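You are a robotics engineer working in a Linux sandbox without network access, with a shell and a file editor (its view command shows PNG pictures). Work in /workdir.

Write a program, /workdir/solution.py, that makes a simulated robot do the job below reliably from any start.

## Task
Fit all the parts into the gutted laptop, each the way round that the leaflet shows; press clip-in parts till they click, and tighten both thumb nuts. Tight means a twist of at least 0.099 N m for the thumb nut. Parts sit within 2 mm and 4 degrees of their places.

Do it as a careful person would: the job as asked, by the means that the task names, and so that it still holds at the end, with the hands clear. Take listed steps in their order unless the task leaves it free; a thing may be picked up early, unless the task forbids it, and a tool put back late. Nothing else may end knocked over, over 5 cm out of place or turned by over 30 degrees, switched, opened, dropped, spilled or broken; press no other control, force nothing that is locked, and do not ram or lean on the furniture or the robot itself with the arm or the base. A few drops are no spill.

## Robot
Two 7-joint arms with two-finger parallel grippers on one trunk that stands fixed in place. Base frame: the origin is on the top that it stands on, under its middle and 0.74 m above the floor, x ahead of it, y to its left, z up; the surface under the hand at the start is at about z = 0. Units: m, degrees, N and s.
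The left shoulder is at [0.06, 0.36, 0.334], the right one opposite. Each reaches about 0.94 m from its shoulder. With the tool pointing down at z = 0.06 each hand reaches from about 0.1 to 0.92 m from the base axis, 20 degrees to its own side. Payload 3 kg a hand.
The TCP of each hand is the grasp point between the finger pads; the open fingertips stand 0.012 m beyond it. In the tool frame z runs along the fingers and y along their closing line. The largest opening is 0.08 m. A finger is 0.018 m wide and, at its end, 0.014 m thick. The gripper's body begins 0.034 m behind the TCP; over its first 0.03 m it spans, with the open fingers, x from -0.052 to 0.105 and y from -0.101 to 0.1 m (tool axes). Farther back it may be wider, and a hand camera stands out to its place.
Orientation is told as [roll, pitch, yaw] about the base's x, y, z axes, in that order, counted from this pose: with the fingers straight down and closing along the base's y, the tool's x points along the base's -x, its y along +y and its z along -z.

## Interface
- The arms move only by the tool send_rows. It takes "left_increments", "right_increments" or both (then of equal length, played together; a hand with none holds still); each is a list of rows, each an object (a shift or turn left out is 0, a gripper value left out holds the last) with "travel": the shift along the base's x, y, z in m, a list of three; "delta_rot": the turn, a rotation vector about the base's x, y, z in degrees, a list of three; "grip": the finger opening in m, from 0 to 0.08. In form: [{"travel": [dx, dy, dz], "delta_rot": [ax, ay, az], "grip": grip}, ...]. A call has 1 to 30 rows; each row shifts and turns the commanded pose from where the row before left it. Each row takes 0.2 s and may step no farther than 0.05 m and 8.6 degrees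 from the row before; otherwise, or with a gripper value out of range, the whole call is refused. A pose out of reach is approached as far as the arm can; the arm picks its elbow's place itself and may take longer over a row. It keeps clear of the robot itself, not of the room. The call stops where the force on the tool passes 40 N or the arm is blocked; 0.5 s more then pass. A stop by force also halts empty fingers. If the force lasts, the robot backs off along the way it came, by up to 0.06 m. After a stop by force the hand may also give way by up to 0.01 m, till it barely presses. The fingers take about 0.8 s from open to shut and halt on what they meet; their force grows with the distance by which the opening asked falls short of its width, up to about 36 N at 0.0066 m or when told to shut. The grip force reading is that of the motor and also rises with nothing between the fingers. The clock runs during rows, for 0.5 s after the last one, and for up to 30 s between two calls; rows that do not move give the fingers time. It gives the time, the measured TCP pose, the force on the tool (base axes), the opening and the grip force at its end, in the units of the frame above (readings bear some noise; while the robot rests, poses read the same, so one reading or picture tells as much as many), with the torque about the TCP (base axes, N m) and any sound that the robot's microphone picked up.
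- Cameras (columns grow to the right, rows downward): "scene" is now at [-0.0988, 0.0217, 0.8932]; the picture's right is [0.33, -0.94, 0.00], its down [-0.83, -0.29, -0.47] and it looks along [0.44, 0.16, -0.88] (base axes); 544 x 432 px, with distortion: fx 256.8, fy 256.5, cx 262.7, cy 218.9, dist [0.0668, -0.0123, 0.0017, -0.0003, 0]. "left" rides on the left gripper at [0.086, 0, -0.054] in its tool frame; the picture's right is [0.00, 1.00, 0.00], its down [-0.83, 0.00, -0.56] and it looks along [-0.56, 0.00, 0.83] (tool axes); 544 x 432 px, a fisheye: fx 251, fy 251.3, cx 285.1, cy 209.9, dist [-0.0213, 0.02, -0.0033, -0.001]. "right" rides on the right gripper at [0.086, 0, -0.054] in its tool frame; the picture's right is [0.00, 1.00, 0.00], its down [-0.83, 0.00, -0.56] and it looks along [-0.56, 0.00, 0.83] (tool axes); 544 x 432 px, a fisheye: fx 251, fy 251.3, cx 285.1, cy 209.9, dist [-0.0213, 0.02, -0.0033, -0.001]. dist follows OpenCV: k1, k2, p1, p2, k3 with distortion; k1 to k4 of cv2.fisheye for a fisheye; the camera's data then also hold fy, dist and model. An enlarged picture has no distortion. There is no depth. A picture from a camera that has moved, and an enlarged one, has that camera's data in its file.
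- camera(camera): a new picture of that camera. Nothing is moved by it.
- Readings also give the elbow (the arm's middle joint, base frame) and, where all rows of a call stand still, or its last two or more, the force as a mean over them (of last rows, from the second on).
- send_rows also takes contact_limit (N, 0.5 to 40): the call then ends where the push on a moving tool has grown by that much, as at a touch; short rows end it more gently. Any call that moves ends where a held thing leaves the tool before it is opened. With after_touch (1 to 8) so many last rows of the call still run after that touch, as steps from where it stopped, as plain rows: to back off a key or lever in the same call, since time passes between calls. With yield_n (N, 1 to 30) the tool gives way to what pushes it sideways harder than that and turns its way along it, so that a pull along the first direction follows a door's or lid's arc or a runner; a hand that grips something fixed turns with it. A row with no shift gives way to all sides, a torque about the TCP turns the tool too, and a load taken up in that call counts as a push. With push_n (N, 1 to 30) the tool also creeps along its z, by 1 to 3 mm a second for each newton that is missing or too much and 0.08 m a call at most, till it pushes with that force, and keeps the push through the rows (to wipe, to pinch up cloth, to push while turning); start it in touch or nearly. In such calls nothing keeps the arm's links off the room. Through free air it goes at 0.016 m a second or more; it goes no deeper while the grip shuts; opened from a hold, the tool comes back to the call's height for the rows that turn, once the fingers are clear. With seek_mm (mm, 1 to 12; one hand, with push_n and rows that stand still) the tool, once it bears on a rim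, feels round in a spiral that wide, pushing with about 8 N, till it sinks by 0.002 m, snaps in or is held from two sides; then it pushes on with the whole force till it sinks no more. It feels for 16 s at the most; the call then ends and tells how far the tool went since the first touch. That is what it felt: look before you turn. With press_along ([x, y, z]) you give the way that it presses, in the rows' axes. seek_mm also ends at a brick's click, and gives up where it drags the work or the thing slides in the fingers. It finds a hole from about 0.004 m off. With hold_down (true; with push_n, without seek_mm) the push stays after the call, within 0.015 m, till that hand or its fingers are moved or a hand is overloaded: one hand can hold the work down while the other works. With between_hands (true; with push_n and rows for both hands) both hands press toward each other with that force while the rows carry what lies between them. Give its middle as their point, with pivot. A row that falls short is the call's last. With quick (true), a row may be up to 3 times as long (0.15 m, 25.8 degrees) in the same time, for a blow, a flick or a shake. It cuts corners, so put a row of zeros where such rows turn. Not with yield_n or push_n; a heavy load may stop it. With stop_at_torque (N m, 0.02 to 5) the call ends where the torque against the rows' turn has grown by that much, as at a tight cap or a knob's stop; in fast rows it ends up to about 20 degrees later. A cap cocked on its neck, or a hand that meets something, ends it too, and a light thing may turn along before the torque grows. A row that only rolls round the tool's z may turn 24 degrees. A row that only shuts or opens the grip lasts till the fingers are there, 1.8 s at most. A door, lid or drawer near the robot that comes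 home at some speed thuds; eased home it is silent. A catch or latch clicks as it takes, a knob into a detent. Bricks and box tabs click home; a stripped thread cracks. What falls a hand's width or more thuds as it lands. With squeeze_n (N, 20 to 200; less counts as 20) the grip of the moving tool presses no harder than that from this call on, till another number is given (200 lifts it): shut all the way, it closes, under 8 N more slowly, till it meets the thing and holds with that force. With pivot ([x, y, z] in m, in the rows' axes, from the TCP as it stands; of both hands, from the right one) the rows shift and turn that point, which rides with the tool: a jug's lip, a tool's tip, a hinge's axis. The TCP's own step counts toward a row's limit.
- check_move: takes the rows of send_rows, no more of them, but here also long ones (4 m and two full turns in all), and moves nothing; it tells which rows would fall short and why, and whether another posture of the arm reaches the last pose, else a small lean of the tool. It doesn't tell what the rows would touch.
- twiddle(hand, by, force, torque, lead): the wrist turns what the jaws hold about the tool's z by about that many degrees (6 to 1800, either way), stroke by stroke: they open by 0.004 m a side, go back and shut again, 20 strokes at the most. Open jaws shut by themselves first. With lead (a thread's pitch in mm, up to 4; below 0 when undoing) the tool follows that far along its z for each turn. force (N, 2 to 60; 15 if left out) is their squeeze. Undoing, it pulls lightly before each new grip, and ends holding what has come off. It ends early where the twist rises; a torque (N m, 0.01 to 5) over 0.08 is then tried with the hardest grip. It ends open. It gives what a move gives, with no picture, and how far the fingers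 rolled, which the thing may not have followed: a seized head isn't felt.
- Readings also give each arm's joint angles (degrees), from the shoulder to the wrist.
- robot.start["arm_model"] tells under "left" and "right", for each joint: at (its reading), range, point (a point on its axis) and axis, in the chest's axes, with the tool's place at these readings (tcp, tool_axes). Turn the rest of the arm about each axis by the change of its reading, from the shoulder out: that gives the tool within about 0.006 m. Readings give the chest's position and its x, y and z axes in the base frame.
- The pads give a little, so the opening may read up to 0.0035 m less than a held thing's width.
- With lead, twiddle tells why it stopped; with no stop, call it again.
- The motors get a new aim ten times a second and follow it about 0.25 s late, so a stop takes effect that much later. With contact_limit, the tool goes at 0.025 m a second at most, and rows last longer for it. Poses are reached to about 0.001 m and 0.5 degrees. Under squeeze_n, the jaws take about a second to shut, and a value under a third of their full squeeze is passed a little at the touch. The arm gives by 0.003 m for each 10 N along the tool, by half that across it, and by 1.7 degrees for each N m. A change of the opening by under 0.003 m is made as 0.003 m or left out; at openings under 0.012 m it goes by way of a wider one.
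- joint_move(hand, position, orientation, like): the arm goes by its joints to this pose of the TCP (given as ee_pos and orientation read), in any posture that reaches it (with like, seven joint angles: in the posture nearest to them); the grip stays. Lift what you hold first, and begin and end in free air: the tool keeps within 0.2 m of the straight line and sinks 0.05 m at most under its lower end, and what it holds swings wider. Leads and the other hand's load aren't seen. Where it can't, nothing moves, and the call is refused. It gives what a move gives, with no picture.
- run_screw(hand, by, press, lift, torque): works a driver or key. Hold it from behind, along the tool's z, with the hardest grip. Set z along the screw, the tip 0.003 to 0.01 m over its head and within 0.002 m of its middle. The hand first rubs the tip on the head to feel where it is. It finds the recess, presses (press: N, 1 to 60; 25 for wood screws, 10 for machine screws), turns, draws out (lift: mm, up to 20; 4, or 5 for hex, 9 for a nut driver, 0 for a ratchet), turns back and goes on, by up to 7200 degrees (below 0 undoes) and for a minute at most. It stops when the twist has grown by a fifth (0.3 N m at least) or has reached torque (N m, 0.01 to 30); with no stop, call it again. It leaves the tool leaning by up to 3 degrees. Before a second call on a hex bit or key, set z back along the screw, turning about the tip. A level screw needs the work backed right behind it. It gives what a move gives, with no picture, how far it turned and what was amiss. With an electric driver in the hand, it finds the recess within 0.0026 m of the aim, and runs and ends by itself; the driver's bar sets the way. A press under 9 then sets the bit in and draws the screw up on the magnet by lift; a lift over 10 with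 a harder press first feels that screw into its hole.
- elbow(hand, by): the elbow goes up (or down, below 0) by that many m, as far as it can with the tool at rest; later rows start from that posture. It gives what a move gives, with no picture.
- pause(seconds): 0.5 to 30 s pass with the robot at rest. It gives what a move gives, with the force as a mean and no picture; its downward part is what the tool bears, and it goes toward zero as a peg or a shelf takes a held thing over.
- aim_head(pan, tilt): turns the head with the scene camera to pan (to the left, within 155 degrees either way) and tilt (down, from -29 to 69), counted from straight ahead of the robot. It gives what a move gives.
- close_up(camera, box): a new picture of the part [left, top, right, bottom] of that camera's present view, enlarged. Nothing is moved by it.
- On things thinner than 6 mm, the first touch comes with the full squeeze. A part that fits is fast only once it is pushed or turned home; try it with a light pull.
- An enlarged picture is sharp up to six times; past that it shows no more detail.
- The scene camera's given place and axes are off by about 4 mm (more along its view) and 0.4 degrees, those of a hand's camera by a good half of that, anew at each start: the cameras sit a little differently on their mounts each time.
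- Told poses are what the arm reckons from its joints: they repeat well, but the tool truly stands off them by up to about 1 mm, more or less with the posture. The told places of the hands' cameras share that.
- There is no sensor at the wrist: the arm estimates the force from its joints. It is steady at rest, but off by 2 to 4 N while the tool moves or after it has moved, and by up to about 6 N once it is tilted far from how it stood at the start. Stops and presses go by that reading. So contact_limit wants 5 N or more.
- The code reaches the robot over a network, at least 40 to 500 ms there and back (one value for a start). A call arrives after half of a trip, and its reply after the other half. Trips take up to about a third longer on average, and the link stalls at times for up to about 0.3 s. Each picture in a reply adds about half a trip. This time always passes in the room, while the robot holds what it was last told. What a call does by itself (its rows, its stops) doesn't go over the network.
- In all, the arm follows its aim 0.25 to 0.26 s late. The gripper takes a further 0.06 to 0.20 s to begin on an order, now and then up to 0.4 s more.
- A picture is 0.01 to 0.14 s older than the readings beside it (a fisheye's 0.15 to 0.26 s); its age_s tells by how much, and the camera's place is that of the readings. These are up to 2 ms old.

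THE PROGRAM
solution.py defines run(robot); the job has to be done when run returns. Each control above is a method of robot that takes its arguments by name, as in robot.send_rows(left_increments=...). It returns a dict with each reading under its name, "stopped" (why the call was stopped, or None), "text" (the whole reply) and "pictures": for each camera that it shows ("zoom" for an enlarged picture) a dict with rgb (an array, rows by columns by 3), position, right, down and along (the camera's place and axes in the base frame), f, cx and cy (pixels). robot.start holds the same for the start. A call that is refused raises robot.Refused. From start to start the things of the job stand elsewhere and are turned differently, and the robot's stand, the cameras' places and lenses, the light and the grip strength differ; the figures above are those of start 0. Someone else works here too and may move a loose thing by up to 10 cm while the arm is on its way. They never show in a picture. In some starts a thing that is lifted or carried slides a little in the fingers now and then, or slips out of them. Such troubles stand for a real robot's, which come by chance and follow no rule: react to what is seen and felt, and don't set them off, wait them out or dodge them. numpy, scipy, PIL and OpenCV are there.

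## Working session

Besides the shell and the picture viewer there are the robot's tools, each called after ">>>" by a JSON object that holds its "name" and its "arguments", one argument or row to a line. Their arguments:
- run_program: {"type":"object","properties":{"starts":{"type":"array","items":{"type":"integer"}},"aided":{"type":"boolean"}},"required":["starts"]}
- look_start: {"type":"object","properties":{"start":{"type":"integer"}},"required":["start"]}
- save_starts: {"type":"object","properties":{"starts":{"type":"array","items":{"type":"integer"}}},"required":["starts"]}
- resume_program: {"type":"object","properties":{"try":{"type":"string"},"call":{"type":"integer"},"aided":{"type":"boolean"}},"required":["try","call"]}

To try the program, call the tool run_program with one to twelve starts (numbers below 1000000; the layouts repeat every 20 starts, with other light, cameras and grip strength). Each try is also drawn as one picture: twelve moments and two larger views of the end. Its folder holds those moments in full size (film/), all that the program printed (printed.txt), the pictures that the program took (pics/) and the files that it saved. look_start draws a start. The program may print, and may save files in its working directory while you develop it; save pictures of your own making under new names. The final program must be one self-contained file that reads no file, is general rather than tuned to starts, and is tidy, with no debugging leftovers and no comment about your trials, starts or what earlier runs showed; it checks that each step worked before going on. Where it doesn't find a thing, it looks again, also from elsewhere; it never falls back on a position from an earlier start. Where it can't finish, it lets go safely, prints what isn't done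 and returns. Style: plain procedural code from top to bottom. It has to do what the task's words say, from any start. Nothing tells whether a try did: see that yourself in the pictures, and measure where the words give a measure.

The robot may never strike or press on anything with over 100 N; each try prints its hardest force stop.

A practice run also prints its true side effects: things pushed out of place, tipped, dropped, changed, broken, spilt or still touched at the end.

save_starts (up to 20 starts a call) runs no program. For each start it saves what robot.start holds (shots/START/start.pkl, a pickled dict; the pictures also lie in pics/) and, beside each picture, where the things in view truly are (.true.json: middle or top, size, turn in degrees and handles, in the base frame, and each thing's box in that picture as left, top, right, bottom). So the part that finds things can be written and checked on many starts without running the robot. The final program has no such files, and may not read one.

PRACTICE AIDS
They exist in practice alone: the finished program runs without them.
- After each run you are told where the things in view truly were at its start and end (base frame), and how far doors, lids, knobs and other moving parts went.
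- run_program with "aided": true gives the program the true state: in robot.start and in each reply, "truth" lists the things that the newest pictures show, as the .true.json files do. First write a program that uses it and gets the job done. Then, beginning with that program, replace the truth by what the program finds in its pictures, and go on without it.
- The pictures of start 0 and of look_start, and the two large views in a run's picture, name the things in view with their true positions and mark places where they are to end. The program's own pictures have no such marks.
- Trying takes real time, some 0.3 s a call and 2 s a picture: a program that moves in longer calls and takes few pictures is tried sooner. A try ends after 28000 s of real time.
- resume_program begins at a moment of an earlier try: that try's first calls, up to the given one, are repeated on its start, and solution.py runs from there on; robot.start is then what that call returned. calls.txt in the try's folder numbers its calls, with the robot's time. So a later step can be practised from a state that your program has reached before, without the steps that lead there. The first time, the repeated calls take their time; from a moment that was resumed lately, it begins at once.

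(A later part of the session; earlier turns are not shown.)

```bash
cd /workdir && wc -l src/*.py && cat src/10_base.py src/20_models.py
```

```text
    89 src/10_base.py
   184 src/20_models.py
   410 src/30_arms.py
   120 src/40_pictures.py
   177 src/50_finding.py
   268 src/60_locating.py
   551 src/70_handling.py
   156 src/90_run.py
  1955 total
"""Refit the gutted laptop: find each part with the hand cameras, set it in its place, press it home, tighten the nuts.

A pose is a 4 x 4 matrix in metres. A model is a list of upright prisms, written in millimetres in the thing's own
frame. The laptop's frame has x to the right and y toward the hinges; each part has the same axes once it is fitted.
"""
import heapq
import itertools

import cv2
import numpy as np
from numpy.linalg import inv, norm
from scipy.optimize import least_squares
from scipy.spatial.transform import Rotation

MM = 0.001
DEGREE = np.pi / 180
HANDS = ("left", "right")
TIP = 0.0127        # the fingertips beyond the tool's point


class Trouble(Exception):
    """A step did not work as it should."""


# ---------------------------------------------------------------- poses

def frame(position=(0, 0, 0), axes=np.eye(3)):
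    pose = np.eye(4)
    pose[:3, :3], pose[:3, 3] = axes, position
    return pose


def turn(x=0.0, y=0.0, z=0.0):
    return Rotation.from_euler("xyz", [x, y, z], degrees=True).as_matrix()


def flat(x, y, z, yaw=0.0):
    return frame((x, y, z), turn(z=yaw))


def upright(x, y, z, yaw, lean=0.0):
    """The tool with its fingers down, leaning about its closing line."""
    return frame((x, y, z), turn(y=lean + 180, z=yaw))


def tips_at(x, y, z, yaw, lean=0.0):
    """The tool with the lowest edge of its fingertips at a point."""
    return upright(x, y, z, yaw, lean) @ frame((0.009 * np.sign(lean), 0, -TIP))


def raised(pose, by):
    return frame((0, 0, by)) @ pose


def at_height(pose, height):
    return raised(pose, height - pose[2, 3])


def backed(pose, height):
    """The tool drawn back along its fingers to a height."""
    return pose @ frame((0, 0, (height - pose[2, 3]) / pose[2, 2]))


def nudge(change):
    return frame(change[:3], Rotation.from_rotvec(change[3:]).as_matrix())


def difference(pose):
    return np.r_[pose[:3, 3], Rotation.from_matrix(pose[:3, :3]).as_rotvec()]


def carry(pose, points):
    return np.asarray(points) @ pose[:3, :3].T + pose[:3, 3]


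def heading(pose):
    """The yaw of a thing or of the tool, in degrees."""
    return np.degrees(np.arctan2(-pose[0, 1], pose[1, 1]))


def apart(a, b):
    return norm(a[:2, 3] - b[:2, 3])


def doubt(across, up, lean, yaw):
    """The covariance of a pose, from millimetres and degrees."""
    return np.diag(np.r_[across * MM, across * MM, up * MM, lean * DEGREE, lean * DEGREE, yaw * DEGREE] ** 2)


# ---------------------------------------------------------------- what the things look like

TABLE, PINK, FLOOR, HOLE = (70, 115, 115), (220, 150, 165), (94, 101, 104), (45, 50, 50)
DARK, GREY, SILVER, STEEL, WHITE = (58, 63, 63), (118, 127, 130), (160, 171, 174), (195, 208, 208), (212, 226, 224)
GREEN, BLUE, RED = (62, 118, 88), (62, 90, 128), (145, 72, 66)
YELLOW, GOLD, COPPER, BEIGE = (228, 200, 88), (195, 178, 90), (177, 114, 70), (215, 214, 180)


def prism(rim, low, high, colour, sharp=True):
    """The rim runs anticlockwise. Only sharp prisms have edges to measure by; the others just hide things."""
    return {"rim": np.array(rim, float) * MM, "low": low * MM, "high": high * MM, "colour": colour, "sharp": sharp,
            "shade": 0.55}


def smooth(shape):
    """A shape with rounded rims, of which only the outline shows."""
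    return dict(shape, shade=1.0)


def block(x, y, wide, deep, low, high, colour, corner=0.0, sharp=True):
    rim = []
    for k, (sx, sy) in enumerate(((1, 1), (-1, 1), (-1, -1), (1, -1))):
        for a in np.radians(90 * k + np.linspace(0, 90, 4 if corner else 1)):
            rim.append((x + sx * (wide / 2 - corner) + corner * np.cos(a),
                        y + sy * (deep / 2 - corner) + corner * np.sin(a)))
    return prism(rim, low, high, colour, sharp)


def patch(left, right, front, back, level, colour):
    return block((left + right) / 2, (front + back) / 2, right - left, back - front, level, level, colour)


def disc(x, y, wide, low, high, colour, deep=None, sharp=True):
    a = np.linspace(0, 2 * np.pi, 20, endpoint=False)
    return prism(np.c_[x + wide / 2 * np.cos(a), y + (deep or wide) / 2 * np.sin(a)], low, high, colour, sharp)


def pipe_side(offset):
    a = np.radians(np.linspace(0, 90, 7))
    first = np.c_[-31 - (15 + offset) * np.sin(a), 15 - (15 + offset) * np.cos(a)]
    second = np.c_[-61 + (15 - offset) * np.cos(a), 31 + (15 - offset) * np.sin(a)]
    return np.vstack([(14, -offset), first, second, (-116, 46 - offset)])


BOARD_POSTS = ((-66, -14), (-66, 82), (130, -14), (130, 82), (32, 34))
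PINS = [(-66, 82, 18.5), (130, -14, 18.5), (-140, -6, 16.8), (-112, -6, 16.8), (-146, 31, 16.5), (-100, 77, 16.5),
        *((x, y, 16.5) for x in (-148, 148) for y in (-51, -89))]
BOSSES = [(x, y) for x in (-162, 0, 162) for y in (-106, 106)]
WALLS = ((0, -113.7, 328, 2.5), (-168.7, -65, 2.5, 88), (-168.7, 60, 2.5, 98), (168.7, -24, 2.5, 170),
         (168.7, 97, 2.5, 24), (0, 113.7, 55, 2.5), (-125, 113.7, 78, 2.5), (125, 113.7, 78, 2.5))
CARD_SOCKETS = ((38, 26, 65.5), (38, -24, 65.5), (89, 28, 19.9))
CHIPS = ((-96.5, 23.5, 7.4), (-96.5, 11.5, 7.4), (-96.5, -0.5, 7.4), (-28.9, 34.9, 14.7), (-13.5, 36.4, 9.6),
         (-38, -16, 8.5), (23.5, 0.4, 7.5), (53.8, 0.4, 7.7), (84, 0, 8.75))
MODELS = {
    "laptop": [
        block(0, 0, 339.5, 229.5, 0, 10, FLOOR, sharp=False),
        *(disc(x, y, 8.1, 13, 13, GOLD) for x, y in BOARD_POSTS),
        *(disc(x, -6, 7.3, 11.9, 11.9, GOLD) for x in (-140, -112)),
        *(disc(x, y, 3.6, 10, top - 2, FLOOR, sharp=False) for x, y, top in PINS),
        *(disc(x, y, 1.9, top, top, WHITE) for x, y, top in PINS),
        *(disc(x, y, 6, 10, 16.2, DARK, sharp=False) for x, y in BOSSES),
        *(disc(x, y, 3.2, 16.3, 16.3, GOLD) for x, y in BOSSES),
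        *(block(x, 105, 40, 12, 10, 16.8, STEEL, sharp=False) for x in (-57, 57)),
        *(block(x, 105, 36.6, 8.5, 18, 18, WHITE) for x in (-57, 57)),
        *(block(*wall, 10, 17.6, FLOOR, sharp=False) for wall in WALLS),
        *(block(*wall, 17.7, 17.7, STEEL) for wall in WALLS)],
    "main board": [
        block(0, 0, 208.15, 108.15, 0, 1.6, BLUE, 2), block(-19, 0, 21.7, 29.7, 1.6, 10.6, STEEL, 0.7),
        disc(-98, 48, 4.5, 1.61, 1.61, HOLE), disc(98, -48, 4.5, 1.61, 1.61, HOLE),
        block(-68, 16, 34, 34, 1.6, 4.9, BEIGE),
        *(disc(-68, y, 9.3, 1.6, 7.55, GOLD) for y in (46, -14)),
        *(disc(-68, y, 5, 7.55, 14.5, STEEL, sharp=False) for y in (46, -14)),
        *(disc(-68, y, 3, 17, 17, WHITE) for y in (46, -14)),
        *(block(x, y, wide, 23.6, 1.6, 4.9, DARK) for x, y, wide in CARD_SOCKETS),
        *(block(x, y - 10.7, wide, 2.2, 4.95, 4.95, GOLD) for x, y, wide in CARD_SOCKETS),
        block(-56, -40, 77.5, 15.9, 1.6, 4.9, DARK), block(-93.65, -40, 2.2, 15.9, 4.95, 4.95, GOLD),
        disc(89, -22, 16, 1.6, 4.9, DARK), disc(89, -22, 8.1, 4.95, 4.95, GOLD),
        block(27, 50.5, 34.2, 5.2, 1.6, 2.9, WHITE),
        *(block(x, -50.6, 14.2, 5.2, 1.6, 2.9, WHITE) for x in (11, 37, 67)),
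        *(block(x, y, wide, wide, 1.8, 1.8, DARK) for x, y, wide in CHIPS)],
    "processor": [
        block(0, 0, 37.7, 37.7, 0, 1.6, GREEN), block(0, 0, 18.1, 11.9, 1.6, 2.5, GREY),
        prism([(-18.1, -18.1), (-10, -18.1), (-18.1, -10)], 1.65, 1.65, YELLOW)],
    "solid state stick": [
        block(0, 0, 80.3, 22.1, 0, 1.65, DARK), block(9.1, 0, 47.6, 17.5, 1.65, 3.45, DARK, sharp=False),
        patch(-14, 32.2, -8.06, 8.06, 3.5, WHITE), patch(-40.1, -36, -10.2, 10.2, 1.66, GOLD)],
    "wifi card": [
        block(0, 0, 22.15, 30.2, 0, 1.68, RED, 1), block(0, 0, 18, 18, 1.68, 3.45, GREY, sharp=False),
        block(0, 0, 17.1, 17.1, 3.5, 3.5, WHITE), *(disc(x, 12, 2.7, 2.9, 2.9, GOLD) for x in (-5, 5)),
        patch(-9.06, -3.75, -14.9, -11.35, 1.69, GOLD), patch(-1.35, 9.5, -14.9, -11.35, 1.69, GOLD)],
    "ram module": [
        block(0, 0, 67.9, 30.2, 0, 1.64, GREEN, 1),
        *(block(16.07 * k, 2, 12.1, 18.1, 1.64, 3.27, DARK) for k in (-1.5, -0.5, 0.5, 1.5)),
        patch(-32.3, -10.2, -14.9, -11.35, 1.65, GOLD), patch(-6.8, 31.7, -14.9, -11.35, 1.65, GOLD)],
    "coin cell": [disc(0, 0, 20.1, 0, 2.85, STEEL)],
    "cooling fan": [
        block(0, 0, 56.2, 56.2, 0, 9.85, DARK, 3), block(0, 0, 55.8, 55.8, 9.9, 9.9, STEEL, 3),
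        disc(0, 0, 38.1, 9.91, 9.91, DARK), disc(0, 0, 15.1, 9.92, 9.92, STEEL),
        prism([(0, 27.2), (-6.75, 20.1), (6.75, 20.1)], 9.92, 9.92, RED),
        *(disc(s, s, 4.5, 9.91, 9.91, HOLE) for s in (-23, 23))],
    "port board": [
        block(0, 0, 62.25, 28.15, 0, 1.56, GREEN, 2), block(-23.5, 0, 16.5, 14.5, 1.56, 9.3, STEEL),
        block(10.55, 0, 8.9, 18, 1.56, 7.8, WHITE), *(disc(x, 0, 4.4, 1.57, 1.57, HOLE) for x in (-3, 25))],
    "heat sink": [
        block(0, 0, 30, 76, 10.7, 13.7, GREY, 4), *(disc(0, y, 5.9, 13.71, 13.71, HOLE) for y in (-30, 30)),
        block(-86.8, 46.2, 57.8, 16.2, 0, 13.3, COPPER),
        prism(np.vstack([pipe_side(-5), pipe_side(5)[::-1]]), 13.8, 15.5, COPPER)],
    "thumb nut": [
        disc(0, 0, 15, 9, 9, GOLD), disc(0, 0, 16.2, 0, 8.3, HOLE, sharp=False), disc(0, 0, 5.9, 9.01, 9.01, HOLE)],
    "hinge cover": [smooth(block(0, 0, 43.8, 15.65, 0, 10.2, GREY, 0.6))],
    "charging jack": [
        smooth(block(0, 0, 17.9, 13.8, 0.7, 10.7, YELLOW, 1)), patch(-8.06, -1.94, -7.17, 7.17, 11.3, STEEL)],
    "hard disk": [
        block(0, 0, 78.1, 53.6, 0, 8.3, SILVER), patch(-21.75, 34.25, -21, 21, 8.9, WHITE),
        patch(-39, -32.7, -18, 18, 8.9, DARK)],
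    "battery": [
        block(0, 0, 160, 55.6, 0, 8.4, DARK), patch(-64.3, 14.2, -22.1, -9, 8.9, WHITE),
        patch(54.1, 72.8, 19.9, 28.2, 8.9, WHITE)],
    "speaker": [
        block(0, 0, 24.1, 50.2, 0, 9, DARK, 3.5), disc(0, 0, 16.15, 9.5, 9.5, STEEL, 25.7),
        *(disc(0, y, 8.45, 9.55, 9.55, BLUE) for y in (-19, 19)),
        *(disc(0, y, 4.3, 9.56, 9.56, HOLE) for y in (-19, 19))],
}
ALIKE_AFTER = {"coin cell": 30, "thumb nut": 30, "hinge cover": 180, "speaker": 180}
TRAY = 14 * MM                        # the height of the cards on their tray
LEAFLET, TABLE_DEPTH = 0.423, 0.78    # the leaflet's width, and the table's size from front to back
PITCH, TIGHT = 0.8 * MM, 0.125        # the studs' thread, and the twist to tighten to (N m)
SLIDE = 0.04                          # how far the laptop may be slid from where it stands
CARDS = ("processor", "solid state stick", "wifi card", "ram module", "coin cell")
ROUND = ("coin cell", "thumb nut")
CLIP_IN = CARDS + ("hinge cover", "charging jack", "hard disk", "battery")
HEMMED_IN = ("hinge cover", "hard disk", "battery")     # these leave the fingers little room to open

# The leaflet's steps: each part and where its foot belongs in the laptop.
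STEPS = (("main board", 32, 34, 13),
         ("processor", -36, 50, 17.9), ("solid state stick", -24, -6, 17.9), ("wifi card", 121, 62, 17.9),
         ("ram module", 70, 60, 17.9), ("ram module", 70, 10, 17.9), ("coin cell", 121, 12, 17.9),
         ("cooling fan", -123, 54, 10), ("port board", -137, -6, 11.9),
         ("heat sink", -36, 50, 10), ("thumb nut", -36, 80, 23.5), ("thumb nut", -36, 20, 23.5),
         ("hinge cover", -57, 105, 10), ("hinge cover", 57, 105, 10), ("charging jack", 158, 72, 10),
         ("hard disk", 85, -70, 10), ("battery", -44, -70, 10), ("speaker", -148, -70, 10), ("speaker", 148, -70, 10))

# Grips that leave the fingers room in the laptop, the best first: where on the part (x, y), the closing line,
# the width there, the fingertips' height over the part's foot, and how far over its seat the part is let go.
GRIPS = {"main board": [(-19, 0, "y", 29.7, 7.6, 0)],
         "processor": [(0, 0, "x", 37.7, -1.2, 0)],
         "solid state stick": [(5, 0, "y", 22.1, -1.2, 0)],
         "wifi card": [(0, 0, "x", 22.15, -1.0, 1.2)],
         "ram module": [(x, 0, "y", 30.2, -1.2, 0) for x in (0, 20, -20)],
         "coin cell": [(0, 0, "y", 20.1, 0.3, 2.4)],
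         "cooling fan": [(0, 0, "y", 56.2, 4.5, 0), (0, 0, "x", 56.2, 5.5, 0)],
         "port board": [(10.5, 0, "y", 18, 2.5, 0)],
         "heat sink": [(-46, 23, "x", 10, 12, 0)],
         "thumb nut": [(0, 0, "x", 16.2, 4.2, 0)],
         "hinge cover": [(0, 6.5, "x", 43.8, 5.7, 3)],
         "charging jack": [(-2, 0, "y", 13.8, 4.5, 0)],
         "hard disk": [(0, 0, "y", 53.6, 3, 0)],
         "battery": [(x, 0, "y", 55.6, 3, 0) for x in (0, 22, -25, -50, 62)],
         "speaker": [(0, 0, "y", 50.2, 3, 0), (0, 0, "x", 24.1, 4.5, 4.5)]}
# The blocks by which a part can be fetched out of a corner: where (x, y), their size, and the fingertips' height.
HANDLES = {"main board": [(-19, 0, 21.7, 29.7, 4)],
           "processor": [(0, 0, 37.7, 37.7, -1.2)],
           "solid state stick": [(0, 0, 80.3, 22.1, -1.2)],
           "wifi card": [(0, 0, 22.15, 30.2, -1.2)],
           "ram module": [(0, 0, 67.9, 30.2, -1.2)],
           "coin cell": [(0, 0, 20.1, 20.1, 0.3)],
           "cooling fan": [(0, 0, 56.2, 56.2, 1.5)],
           "port board": [(10.5, 0, 8.9, 18, 2.5), (-23.5, 0, 16.5, 14.5, 2.5)],
           "heat sink": [(-46, 23, 10, 16, 10), (0, 0, 30, 76, 8)],
           "thumb nut": [(0, 0, 16.2, 16.2, 1.5)],
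           "hinge cover": [(0, 0, 43.8, 15.65, 1.5)],
           "charging jack": [(0, 0, 17.9, 13.8, 1.5)],
           "hard disk": [(0, 0, 78.1, 53.6, 1.5)],
           "battery": [(0, 0, 160, 55.6, 1.5)],
           "speaker": [(0, 0, 24.1, 50.2, 1.5)]}
# How high each part is where the fingers take it.
SIDES = {"main board": 10.6, "port board": 7.8, "heat sink": 15.5}
# The flat top on which a thing is pressed or drawn along: where (x, y), how high, and how far from there it extends.
TOPS = {"main board": (-19, 0, 10.6, 5, 8), "processor": (0, 0, 2.5, 5, 3),
        "solid state stick": (0, 0, 3.5, 10, 4), "wifi card": (0, 0, 3.5, 5, 5), "ram module": (0, 0, 3.27, 22, 5),
        "coin cell": (0, 0, 2.85, 5, 5), "cooling fan": (0, 0, 9.9, 18, 18), "port board": (10.5, 0, 7.8, 2, 5),
        "heat sink": (0, 0, 15.5, 8, 2), "thumb nut": (0, 0, 9, 3, 3), "hinge cover": (0, 0, 10.2, 14, 3),
        "charging jack": (0, 0, 11.3, 4, 3), "hard disk": (0, 0, 8.9, 22, 15), "battery": (0, 0, 8.4, 45, 15),
        "speaker": (0, 0, 9.5, 5, 15)}
```

```bash
cd /workdir && cat src/30_arms.py src/40_pictures.py
```

```text
# ---------------------------------------------------------------- the arms and the room about them

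now = {}        # the latest readings
arms = {}       # for each hand: its joints, its camera, what it holds
sounds = []     # what was heard in each move
room = {"knocks": 0}    # also the table's edges, the leaflet's pose, the pictures of the whole table
dice = np.random.default_rng(1)

CRUISE = 0.07           # the tool's height over all that lies on the table
OVER_ALL = 0.36         # the tool's height over the leaflet, too
KEPT_CLEAR = 0.02       # the robot keeps so far from itself
REST = np.array([0, -45, 0, 110, 0, 115, -45.0])    # the arm drawn up over its own foot
TUCKED = (-65, 0, 145, 0, 100)                      # its middle joints when it has to get round the head's pole
PLAIN, FLIPPED = (0, 20, -20), (140, 152, 120)      # how far the wrist swings round the tool; flipped, it gets nearer
SLACK = np.array([0.15 * MM] * 3 + [0.35 * DEGREE] * 2 + [0.25 * DEGREE])       # less than this, the joints stick
HAND_BALLS = np.array([
    *((0, y, -0.061, 0.032) for y in (-0.072, -0.036, 0, 0.036, 0.072)), (0.093, 0, -0.066, 0.019),
    (0.06, 0, -0.08, 0.024), *((-0.031, y, -0.052, 0.023) for y in (-0.012, 0.012)),
    (0, -0.03, 0, 0.01), (0, 0.03, 0, 0.01),
    (0, 0, -0.12, 0.051), (0.03, 0, -0.125, 0.046), (0, 0, -0.18, 0.05), (0, 0, -0.25, 0.055)])


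def learn_arms(start):
    """Note each arm's joints, in the base frame, and its camera."""
    chest = frame(start["chest position"], np.array(start["chest axes"]).T)
    for hand in HANDS:
        model = start["arm_model"][hand]
        axes = np.array(model["axis"]) @ chest[:3, :3].T
        tool = frame(model["tcp"], Rotation.from_matrix(np.array(model["tool_axes"]).T).as_matrix())
        arms[hand] = {"at": np.array(model["at"]), "range": np.array(model["range"]), "tool": chest @ tool,
                      "points": carry(chest, model["point"]), "axes": axes / norm(axes, axis=1)[:, None],
                      "lens": start["pictures"][hand], "mount": np.eye(4), "level": 0.0,
                      "true": False, "load": None, "parked": False, "trail": [], "ceiling": CRUISE}
        arms[hand]["resting"] = balls(hand, REST)


def other(hand):
    return HANDS[hand == "left"]


def tool_pose(hand):
    return frame(now[hand + "_ee_pos"], turn(*now[hand + "_orientation"]) @ turn(y=180))


def posture(hand):
    return np.array(now[hand + "_joint angles"])


def bearing_of(hand, point):
    x, y = point[:2] - arms[hand]["points"][0, :2]
    return np.degrees(np.arctan2(y, x))


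def chain(hand, joints):
    """A point on each joint, each joint's axis, and the tool's pose."""
    arm = arms[hand]
    turns = Rotation.from_rotvec(arm["axes"] * (joints - arm["at"])[:, None], degrees=True).as_matrix()
    axes, shift, points, ways = np.eye(3), np.zeros(3), np.empty((7, 3)), np.empty((7, 3))
    for k, point in enumerate(arm["points"]):
        points[k], ways[k] = axes @ point + shift, axes @ arm["axes"][k]
        axes = axes @ turns[k]
        shift = points[k] - axes @ point
    return points, ways, frame(shift, axes) @ arm["tool"]


def solve(hand, pose, joints):
    """The joint angles near the given ones that reach the pose, with the last joint left as it is."""
    joints, (low, high) = np.array(joints, float), arms[hand]["range"].T
    for _ in range(20):
        points, ways, tool = chain(hand, joints)
        miss = np.r_[pose[:3, 3] - tool[:3, 3], 0.3 * difference(pose @ inv(tool))[3:]]
        if norm(miss) < 0.3 * MM:
            return joints if (joints > low + 2).all() and (joints < high - 2).all() and joints[3] > 45 else None
        slope = np.c_[np.cross(ways, tool[:3, 3] - points), 0.3 * ways].T[:, :6]
        change = np.degrees(np.linalg.solve(slope.T @ slope + (1e-5 + 0.02 * miss @ miss) * np.eye(6), slope.T @ miss))
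        joints[:6] += change * min(1, 25 / np.abs(change).max())
    return None


def balls(hand, joints):
    """Balls (x, y, z, radius) that cover the arm: the foot and shoulder first, the hand and its load last."""
    (_, shoulder, upper, elbow, wrist, _, _), ways, tool = chain(hand, joints)
    links = [*((shoulder * (1, 1, s), 0.0855) for s in (0.12, 0.23, 0.35)), (shoulder * (1, 1, 0.65), 0.075),
             *((shoulder + s * ways[1], 0.075) for s in (-0.055, 0.055)), ((shoulder + upper) / 2, 0.07),
             *((elbow + s * ways[3], 0.075) for s in (-0.045, 0.045)), (wrist - 0.3 * ways[4] * mirror(hand), 0.07),
             *((wrist - s * ways[4] * mirror(hand), 0.085) for s in (0.1, 0.2)),
             *((wrist + s * ways[5], 0.062) for s in (-0.06, 0.06))]
    own = HAND_BALLS if arms[hand]["load"] is None else np.vstack([HAND_BALLS, arms[hand]["load"]["balls"]])
    return np.vstack([[(*centre, size) for centre, size in links], np.c_[carry(tool, own[:, :3]), own[:, 3]]])


def mirror(hand):
    return np.sign(arms[hand]["axes"][0, 2])


def outside(*gaps):
    """The distance from a body, given the distances from its faces."""
    return norm(np.maximum(gaps, 0), axis=0) + np.minimum(np.max(gaps, axis=0), 0)


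def room_gap(points):
    """How far each point is from the walls, the bench, the head on its leaning pole, the arms' heels, the leaflet."""
    (x, y, z), foot = points.T, arms["left"]["points"][0]
    gaps = [room["back"] - x, room["left"] - y, y - room["right"], outside(x - room["front"] + 0.14, z - 0.25),
            np.hypot(x + 0.2 * z - 0.005, y) - 0.035, outside(np.hypot(x + 0.15, y) - 0.14, 0.8 - z),
            outside(np.hypot(x, y) - 0.058, z - 0.042),
            outside(np.abs(x - foot[0] + 0.075) - 0.08, np.abs(np.abs(y) - foot[1]) - 0.09, z - 0.06),
            outside(np.abs(x + 0.026) - 0.098, np.abs(y) - 0.029, np.abs(z - 0.096) - 0.013)]
    if "leaflet" in room:
        along, behind, _ = carry(inv(room["leaflet"]), points).T
        before = 0.485 * z - 0.875 * behind - 0.006
        gaps.append(outside(np.abs(along) - LEAFLET / 2 - 2 * MM, np.maximum(before, z - 0.28)))
    else:
        gaps.append(outside(0.35 - x, z - 0.3))
    return np.min(gaps, axis=0)


def between(some, others):
    return (norm(some[:, None, :3] - others[:, :3], axis=2) - some[:, None, 3] - others[:, 3]).min()


def clearance(hand, joints, beside):
    """The least gap between the arm and the room, its own foot and shoulder, or the balls beside it."""
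    own = balls(hand, joints)
    fold = 175 - joints[3] - 20 * max(0, np.sin(mirror(hand) * joints[4] * DEGREE))
    near = (room_gap(own[6:, :3]) - own[6:, 3]).min()
    own[6:14 + len(HAND_BALLS), 3] += KEPT_CLEAR
    itself = min(between(own[12:], own[:3]), between(own[12:], own[3:6]) + 0.008, 0.005 * fold)
    return min(near, itself, between(own[6:], beside))


def hand_gap(pose, opening=0.04):
    """The least gap between the hand and the room or the space that the robot keeps clear about the arms' feet."""
    fingers = [(x, side * (opening / 2 + y), TIP - 0.004, 0.004) for x in (-0.005, 0.005) for y in (0.004, 0.01)
               for side in (1, -1)]
    own, feet = np.vstack([HAND_BALLS, fingers]), np.vstack([arms[hand]["resting"][:3] for hand in HANDS])
    own[:, :3] = carry(pose, own[:, :3])
    return min((room_gap(own[:, :3]) - own[:, 3]).min(), between(own, feet) - KEPT_CLEAR)


def postures(hand, pose, *then, swings=PLAIN + FLIPPED, spare=-2 * MM):
    """The postures, the plainest first, that reach the pose and go on to the next while the other arm rests."""
    x, y, _ = pose[:3, 3] - arms[hand]["points"][0]
    bearing, side, (low, high) = np.degrees(np.arctan2(y, x)), mirror(hand), arms[hand]["range"][6]
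    way = [pose]
    for stop in then:
        way += [way[-1] @ nudge(difference(inv(way[-1]) @ stop) / 2), stop]
    if np.hypot(x, y) > 0.9 or any(hand_gap(stop) < spare for stop in way[::-1]):
        return
    for swung in swings:
        roll, out = (side * (bearing - heading(pose) + swung) - low) % 360 + low, swung / 140
        if low + 8 < roll < high - 8 and (swung in PLAIN or np.hypot(x, y) < 0.36):
            found = [[side * (bearing + 10 * out), 10, -15 * side * out, 140 + 18 * abs(out), -147 * side * out,
                      30 - 38 * abs(out), roll]]
            for stop in way:
                found.append(solve(hand, stop, found[-1]))
                if found[-1] is None or clearance(hand, found[-1], arms[other(hand)]["resting"]) < spare:
                    break
            else:
                yield found[1]


def odd_postures(hand, pose, then):
    """Any postures that reach the pose and go on to the next, from random beginnings: (their clearance, joints)."""
    beside, bearing = arms[other(hand)]["resting"], mirror(hand) * bearing_of(hand, pose[:3, 3])
    for first, second, wrist, roll in dice.uniform((-160, -30, -160, -200), (160, 30, 160, 110), (80, 4)):
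        joints = solve(hand, pose, [first, second, (bearing - first + 180) % 360 - 180, 160, wrist, 10, roll])
        later = None if joints is None else solve(hand, then, joints)
        if later is not None:
            yield min(clearance(hand, joints, beside), clearance(hand, later, beside)), joints


def underside(hand, joints):
    own = balls(hand, joints)[12:]
    return (own[:, 2] - own[:, 3]).min()


def leg(hand, start, end, beside, least, splits=3):
    """The postures that lead from one to another without sinking, swinging up or leaving less room, or None."""
    first, middle, last = (chain(hand, joints)[2] for joints in (start, (start + end) / 2, end))
    sag = (first[2, 3] + last[2, 3]) / 2 - middle[2, 3]
    cant = np.cross((first[2, :3] + last[2, :3]) / 2, middle[2, :3])
    sags = abs(sag) > (0.008 if min(first[2, 3], last[2, 3]) < 0.15 else 0.015)
    cants = arms[hand]["load"] and norm(cant) > 0.07
    if splits and abs(end[4] - start[4]) < 60 and (sags or cants):
        level = solve(hand, raised(middle, sag) @ nudge(np.r_[0, 0, 0, cant]), (start + end) / 2)
        if level is not None:
            half = leg(hand, start, level, beside, least, splits - 1)
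            rest = half and leg(hand, level, end, beside, least, splits - 1)
            return rest and half + rest
    lowest = min(0.04, underside(hand, start), underside(hand, end)) - 3 * MM
    for share in np.linspace(1, 0, int(np.abs(end - start).max() / 4) + 2)[:-1]:
        joints = start + share * (end - start)
        if underside(hand, joints) < lowest or clearance(hand, joints, beside) < least:
            return None
    return [end]


def stations(hand, start, goal):
    """Postures by way of which the arm may go: raised, drawn in, tucked, or low with a load and a straight wrist."""
    foot, side, rolls = arms[hand]["points"][0], mirror(hand), (start[6], goal[6])
    for end in (start, goal):
        tool = chain(hand, end)[2]
        own = bearing_of(hand, tool[:3, 3])
        for height, share in itertools.product({max(tool[2, 3], z) for z in (CRUISE, 0.15, OVER_ALL + 0.03)}, (1, 0.5)):
            x, y, _ = foot + turn(z=share * own) @ (0.36, 0, 0)
            for roll in rolls:
                drawn_in = upright(x, y, height, share * own - side * roll)
                yield solve(hand, drawn_in, [side * share * own, 10, 0, 140, 0, 30, roll])
            lifted = solve(hand, at_height(tool, height), end)
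            yield None if lifted is None else lifted * (share, 1, 1, 1, 1, 1, 1)
        for first, roll in itertools.product((0, end[0], side * own), (end[6], -180)):
            yield np.r_[first, TUCKED, roll]
        for share, second, roll in itertools.product((1, 0.5, 0), (6, 1, -5), rolls) if arms[hand]["load"] else ():
            yield np.r_[side * share * own, second, 0, 164, end[4], 0, roll]


def route(hand, start, goal, beside):
    """The shortest way found to a posture, straight or by stations; with a load, the lowest."""
    least = min(0.0, clearance(hand, start, beside) - MM, clearance(hand, goal, beside) - MM)
    straight = leg(hand, start, goal, beside, least)
    if straight:
        return straight
    stops, lowest = [(start, 0), (goal, 0)], min(0.04, underside(hand, start) - MM, underside(hand, goal) - MM)
    for joints in stations(hand, start, goal):
        if joints is not None and underside(hand, joints) > lowest and clearance(hand, joints, beside) > 0:
            over = max(0, chain(hand, joints)[2][2, 3] - CRUISE)
            stops.append((joints, 20 + (4000 if arms[hand]["load"] else 400) * over))
    queue, ways = [(0.0, 0, 0)], {}
    while queue:
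        cost, to, since = heapq.heappop(queue)
        way = None if to in ways else leg(hand, stops[since][0], stops[to][0], beside, least) if to else []
        if way is not None:
            ways[to] = ways.get(since, []) + way
            if to == 1:
                return ways[to]
            for k, (joints, toll) in enumerate(stops):
                heapq.heappush(queue, (cost + toll + norm(joints - stops[to][0]), k, to))
    return None


def winding_route(hand, goal):
    """A way from rest into a narrow place, or None: two trees of random steps grow till they meet."""
    beside, (low, high) = arms[other(hand)]["resting"], arms[hand]["range"].T
    trees = [[REST]], [[goal]]

    def grow(tree, target, most):
        way = tree[norm(np.array([branch[-1] for branch in tree]) - target, axis=1).argmin()]
        count = int(norm(target - way[-1]) / 5) + 1
        for joints in np.linspace(way[-1], target, count + 1)[1:most + 1]:
            x, _, z = chain(hand, joints)[2][:3, 3]
            if x < -0.2 or z > 0.7 or underside(hand, joints) < 0.025 or clearance(hand, joints, beside) < 3 * MM:
                return False
            tree.append(way + [joints])
        return True

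    for k in range(3000):
        one, two = trees[k % 2], trees[1 - k % 2]
        size = len(one)
        grow(one, np.clip(one[dice.integers(size)][-1] + dice.normal(0, 25, 7), low + 4, high - 4), 8)
        if len(one) > size and grow(two, one[-1][-1], 999):
            stops, way = trees[0][-1] + trees[1][-1][-2::-1], [REST]
            while stops:
                far = max(n for n, stop in enumerate(stops) if n == 0 or leg(hand, way[-1], stop, beside, 3 * MM, 0))
                way, stops = way + [stops[far]], stops[far + 1:]
            return way[1:]
    return None


def has_way(hand, *poses):
    return any(route(hand, REST, joints, arms[other(hand)]["resting"]) for joints in postures(hand, *poses))


# ---------------------------------------------------------------- moves

def send(robot, hand, rows, **options):
    now.update(robot.send_rows(**{hand + "_increments": rows}, **options))
    arms[hand]["parked"] = False
    sounds.append(str(now.pop("heard", "")))
    return now["stopped"]


def rows_to(hand, pose, pace=0.03):
    tool = tool_pose(hand)
    shift, spin = pose[:3, 3] - tool[:3, 3], np.degrees(difference(pose @ inv(tool))[3:])
    count = min(28, int(max(norm(shift) / pace, norm(spin) / 7)) + 1)
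    return [{"travel": (shift / count).tolist(), "delta_rot": (spin / count).tolist()}] * count


def glide(robot, hand, pose, pace=0.03):
    """Move the tool in a straight line through free air."""
    for _ in range(3):
        if send(robot, hand, rows_to(hand, pose, pace) + [{}]):
            raise Trouble(f"the {hand} hand was stopped: {now['stopped']}")
        if norm(tool_pose(hand)[:3, 3] - pose[:3, 3]) < 3 * MM:
            return
    raise Trouble(f"the {hand} hand fell short of its aim")


def lower(robot, hand, pose, stride=2.5 * MM, steer=True):
    """Lower the tool in small steps, held to the pose's line, till it is there or is held up; give the height left."""
    asked = tool_pose(hand)[2, 3]
    while True:
        tool = tool_pose(hand)
        left, lag = tool[2, 3] - pose[2, 3], tool[2, 3] - asked
        if lag > 2.5 * MM:
            send(robot, hand, [{"travel": [0, 0, (lag - 0.5 * MM) / 2]}] * 2)
        if left < 0.25 * MM or lag > 2.5 * MM:
            return left
        down = max(min(left, stride), 0.5 * MM)
        asked -= down
        miss = steer * np.r_[pose[:2, 3] - tool[:2, 3], 0, difference(pose @ inv(tool))[3:]]
        miss *= 0.8 * (np.abs(miss) > SLACK)
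        aim = frame(tool[:3, 3] + miss[:3] - (0, 0, down), nudge(miss)[:3, :3] @ tool[:3, :3])
        if send(robot, hand, rows_to(hand, aim, MM) + [{}]):
            return tool_pose(hand)[2, 3] - pose[2, 3]


def force(hand):
    return np.array(now[hand + "_contact_force"])


def snapped(since):
    return any("snap" in sound or "click" in sound for sound in sounds[since:])


def push(robot, hand, rest, most, since):
    """Bear down bit by bit, easing any load from the side, till something has snapped or the force is reached."""
    start = tool_pose(hand)[2, 3]
    while not snapped(since) and start - tool_pose(hand)[2, 3] < 6 * MM:
        load = force(hand) - rest
        shift = np.r_[0.07 * MM * load[:2], -np.clip((most - load[2]) * 0.3, 0.5, 1.6) * MM]
        if load[2] > most or send(robot, hand, [{"travel": (shift / 2).tolist()}] * 2 + [{}] * 2):
            break
    level, load = tool_pose(hand)[2, 3], force(hand)[2] - rest[2]
    send(robot, hand, [{"travel": [0, 0, 0.1 * MM * max(load, 0) + MM]}] * 3)
    return level


def grip(robot, hand, opening):
    send(robot, hand, [{"grip": float(np.clip(opening, 0, 0.08))}, {}])
    return now[hand + "_finger_gap"]


def swing(robot, hand, joints, pose=None, splits=3):
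    """Go to a posture by the joints, in shorter steps where the robot refuses the whole; tell whether it went."""
    pose = chain(hand, joints)[2] if pose is None else pose
    angles = Rotation.from_matrix(pose[:3, :3] @ turn(y=180)).as_euler("xyz", degrees=True)
    before = posture(hand)
    try:
        now.update(robot.joint_move(hand=hand, position=pose[:3, 3].tolist(), orientation=angles.tolist(),
                                    like=joints.tolist()))
    except robot.Refused:
        return splits > 0 and swing(robot, hand, (before + joints) / 2, None, splits - 1) \
            and swing(robot, hand, joints, pose, splits - 1)
    arms[hand].update(parked=False, trail=arms[hand]["trail"][-30:] + [before], ceiling=CRUISE)
    room["knocks"] += "force" in str(now["stopped"])
    if now["stopped"]:
        raise Trouble(f"the {hand} arm was stopped: {now['stopped']}")
    return True


def rise(robot, hand):
    if tool_pose(hand)[2, 3] < arms[hand]["ceiling"] - 5 * MM:
        glide(robot, hand, backed(tool_pose(hand), arms[hand]["ceiling"]), pace=0.015)


def follow(robot, hand, joints, pose=None):
    way = route(hand, posture(hand), joints, balls(other(hand), posture(other(hand))))
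    return way and all(swing(robot, hand, stop) for stop in way[:-1]) and swing(robot, hand, joints, pose)


def park(robot, hand):
    """Draw the arm up over its foot, going back the way it came as far as need be."""
    if not arms[hand]["parked"]:
        rise(robot, hand)
        trail = arms[hand]["trail"]
        while not follow(robot, hand, REST):
            if not trail:
                raise Trouble(f"the {hand} arm cannot get out of the way")
            swing(robot, hand, trail.pop())
        arms[hand].update(parked=True, trail=[])


def wind_in(robot, hand, way):
    """Follow a winding way into a narrow place, where the tool then has to keep low."""
    for each in HANDS:
        park(robot, each)
    if not all(swing(robot, hand, joints) for joints in way):
        raise Trouble(f"the {hand} hand does not get into the narrow place")
    arms[hand]["ceiling"] = tool_pose(hand)[2, 3]


def go(robot, hand, poses, *then):
    """Go to the first of these poses to which there is a clear way, in a posture that can go on to the next."""
    if room["knocks"] > 2:
        raise Trouble("the room is not as it was measured, and it is not safe to go on")
    park(robot, other(hand))
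    rise(robot, hand)
    for afresh in (False, True):
        goals = ((pose, joints) for swings, pose in itertools.product((PLAIN, FLIPPED), poses)
                 for joints in postures(hand, pose, *then, swings=swings))
        for pose, joints in itertools.islice(goals, 3 if afresh else 20):
            if afresh and route(hand, REST, joints, arms[other(hand)]["resting"]):
                park(robot, hand)
            if follow(robot, hand, joints, pose):
                return pose
    raise Trouble(f"the {hand} hand has no clear way to its aim")


# ---------------------------------------------------------------- pictures

CAMERA = frame((0.086, 0, -0.054), np.array([(0, 1, 0), (-0.8276, 0, -0.5613), (-0.5613, 0, 0.8276)]).T)


def project(view, points):
    ahead = carry(inv(view["pose"]), points)
    return view["f"] * ahead[..., :2] / np.maximum(ahead[..., 2:], 0.01) + view["centre"]


def sample(image, pixels, how=cv2.INTER_LINEAR, beyond=0):
    pixels = np.asarray(pixels, np.float32).reshape(len(pixels), -1, 2)
    return cv2.remap(image, pixels[..., 0], pixels[..., 1], how, borderValue=beyond)


def as_view(picture):
    axes = Rotation.from_matrix(np.array([picture["right"], picture["down"], picture["along"]]).T).as_matrix()
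    return {"pose": frame(picture["position"], axes), "f": picture["f"], "rgb": picture["rgb"].astype(np.float32),
            "centre": np.array([picture["cx"], picture["cy"]])}


def is_teal(rgb):
    red, green, blue = np.moveaxis(rgb, -1, 0)
    return (green > 1.15 * red + 2) & (blue > 1.1 * red) & (np.abs(green - blue) < 0.25 * green)


def picture_of(robot, hand, point, reach):
    """An enlarged view of what lies within reach of a point, with the hand's own parts marked as hidden."""
    arm, camera = arms[hand], tool_pose(hand) @ CAMERA
    lens, ray = arm["lens"], carry(inv(camera @ arm["mount"]), point)
    middle = lens["f"] * np.arctan2(norm(ray[:2]), ray[2]) * ray[:2] / (norm(ray[:2]) + 1e-9) + (lens["cx"], lens["cy"])
    half = np.clip(lens["f"] * np.arctan(reach / norm(ray)), 45, 150)
    middle = np.clip(middle, half, np.array(lens["rgb"].shape[1::-1]) - half)
    box = [int(edge) for edge in (*(middle - half), *(middle + half))]
    view = as_view(robot.close_up(camera=hand, box=box)["pictures"]["zoom"])
    view.update(told=view["pose"], pose=view["pose"] @ arm["mount"], hand=hand, point=np.array(point), maps={},
                rgb=cv2.GaussianBlur(view["rgb"], (0, 0), 0.8))
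    view["hidden"] = np.zeros(view["rgb"].shape[:2], np.uint8)
    gap = now[hand + "_finger_gap"] / 2
    finger = [(x, gap + y, z) for x in (-0.011, 0.011)
              for y, z in ((-MM, TIP), (0.015, TIP), (-MM, -0.04), (0.036, -0.04))]
    body = list(itertools.product((-0.05, 0.035), (-0.11, 0.11), (-0.031, -0.06)))
    for part in (np.array(finger), np.array(finger) * (1, -1, 1), np.array(body)):
        hide(view, carry(tool_pose(hand), part))
    return view


def hide(view, points, margin=1):
    outline = cv2.convexHull(np.clip(project(view, points), -9999, 9999).astype(np.int32))
    cv2.fillConvexPoly(view["hidden"], outline, 1)
    cv2.polylines(view["hidden"], [outline], True, 1, 2 * margin)


def measure_room(robot):
    """Find the table's edges, and with them the walls, in the band that shows most of the table's colour."""
    x, y = np.meshgrid(np.arange(-0.4, 1.1, 0.004), np.arange(-1.4, 1.6, 0.004))
    table = room.setdefault("table", np.zeros(x.shape, np.uint8))
    for pan, down in ((50, 58), (-45, 62), (0, 62)):
        now.update(robot.aim_head(pan=pan, tilt=down))
        picture = robot.camera(camera="scene")["pictures"]["scene"]
        view = as_view(picture)
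        lens = np.array([[view["f"], 0, picture["cx"]], [0, picture["fy"], picture["cy"]], [0, 0, 1]])
        straight = cv2.undistort(cv2.blur(view["rgb"], (2, 2)), lens, np.array(picture["dist"]))
        table |= sample(np.uint8(is_teal(straight)), project(view, np.dstack([x, y, 0 * x])), cv2.INTER_NEAREST)
    table = cv2.morphologyEx(table, cv2.MORPH_OPEN, np.ones((9, 9), np.uint8))
    middle = x[0, np.convolve(table.sum(0), np.ones(int(TABLE_DEPTH / 0.004)), "same").argmax()]
    table[np.abs(x - middle) > TABLE_DEPTH / 2 + 0.05] = 0
    across, along = x[0, table.sum(0) > 60], y[table.sum(1) > 12, 0]
    if len(across) < 100 or len(along) < 200:
        raise Trouble("the table is not in sight")
    room.update(front=across.min(), back=across.max(), right=along.min(), left=along.max())


def in_sight(pose, point):
    """Whether the camera would have a clear line to a point, with the tool at this pose."""
    ray = np.linspace(carry(pose, CAMERA[:3, 3]), point, 12)[:-1]
    feet = np.vstack([balls(h, posture(h))[:4] for h in HANDS])
    return between(np.c_[ray, 0 * ray[:, 0]], feet) > 0 and ("leaflet" not in room or room_gap(ray).min() > 0)


def overlook(robot, hand, point, height, turned=0):
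    """Bring the camera over a point, with the tool at this height and the wrist turned about so much from plain."""
    plain, options = bearing_of(hand, point) + turned, []
    for slant, aside in itertools.product((10, 22, 34, 44), range(-180, 180, 30)):
        ahead = (height - CAMERA[2, 3]) * np.tan(slant * DEGREE) - CAMERA[0, 3]
        place = carry(flat(point[0], point[1], height, plain + aside), (-ahead, 0, 0))
        options.append((5 * slant + abs(aside), upright(*place, plain + aside)))
    return go(robot, hand, [pose for _, pose in sorted(options, key=lambda o: o[0]) if in_sight(pose, point)])


def nearest_hands(point):
    return sorted(HANDS, key=lambda hand: norm(arms[hand]["points"][0, :2] - point[:2]))


def balance(hand):
    """Scale the camera's colours so that the table has its own."""
    table = [view["rgb"][is_teal(view["rgb"])] for view in room["views"] if view["hand"] == hand]
    if not sum(len(pixels) for pixels in table):
        raise Trouble(f"the {hand} camera does not see the table")
    arms[hand]["gain"] = np.float32(TABLE / np.median(np.vstack(table), axis=0))


def survey(robot, turned=0):
    """Take pictures of the whole table from above."""
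    room["views"] = []
    across = np.linspace(room["left"] - 0.17, room["right"] + 0.17, 6)
    spots = [np.array((x, y, 0.0)) for y in across for x in (room["back"] - 0.19, room["front"] + 0.2)]
    feet = np.array([arms[hand]["points"][0, :2] for hand in HANDS])
    for hand in HANDS:
        for spot in spots:
            if nearest_hands(spot)[0] == hand:
                spot[0] += 0.14 * (norm(feet - spot[:2], axis=1).min() < 0.15)
                try:
                    overlook(robot, hand, spot, OVER_ALL, turned)
                    room["views"].append(picture_of(robot, hand, spot, 0.27))
                except Trouble as trouble:
                    print("Part of the table is not seen:", trouble)
        balance(hand)
```

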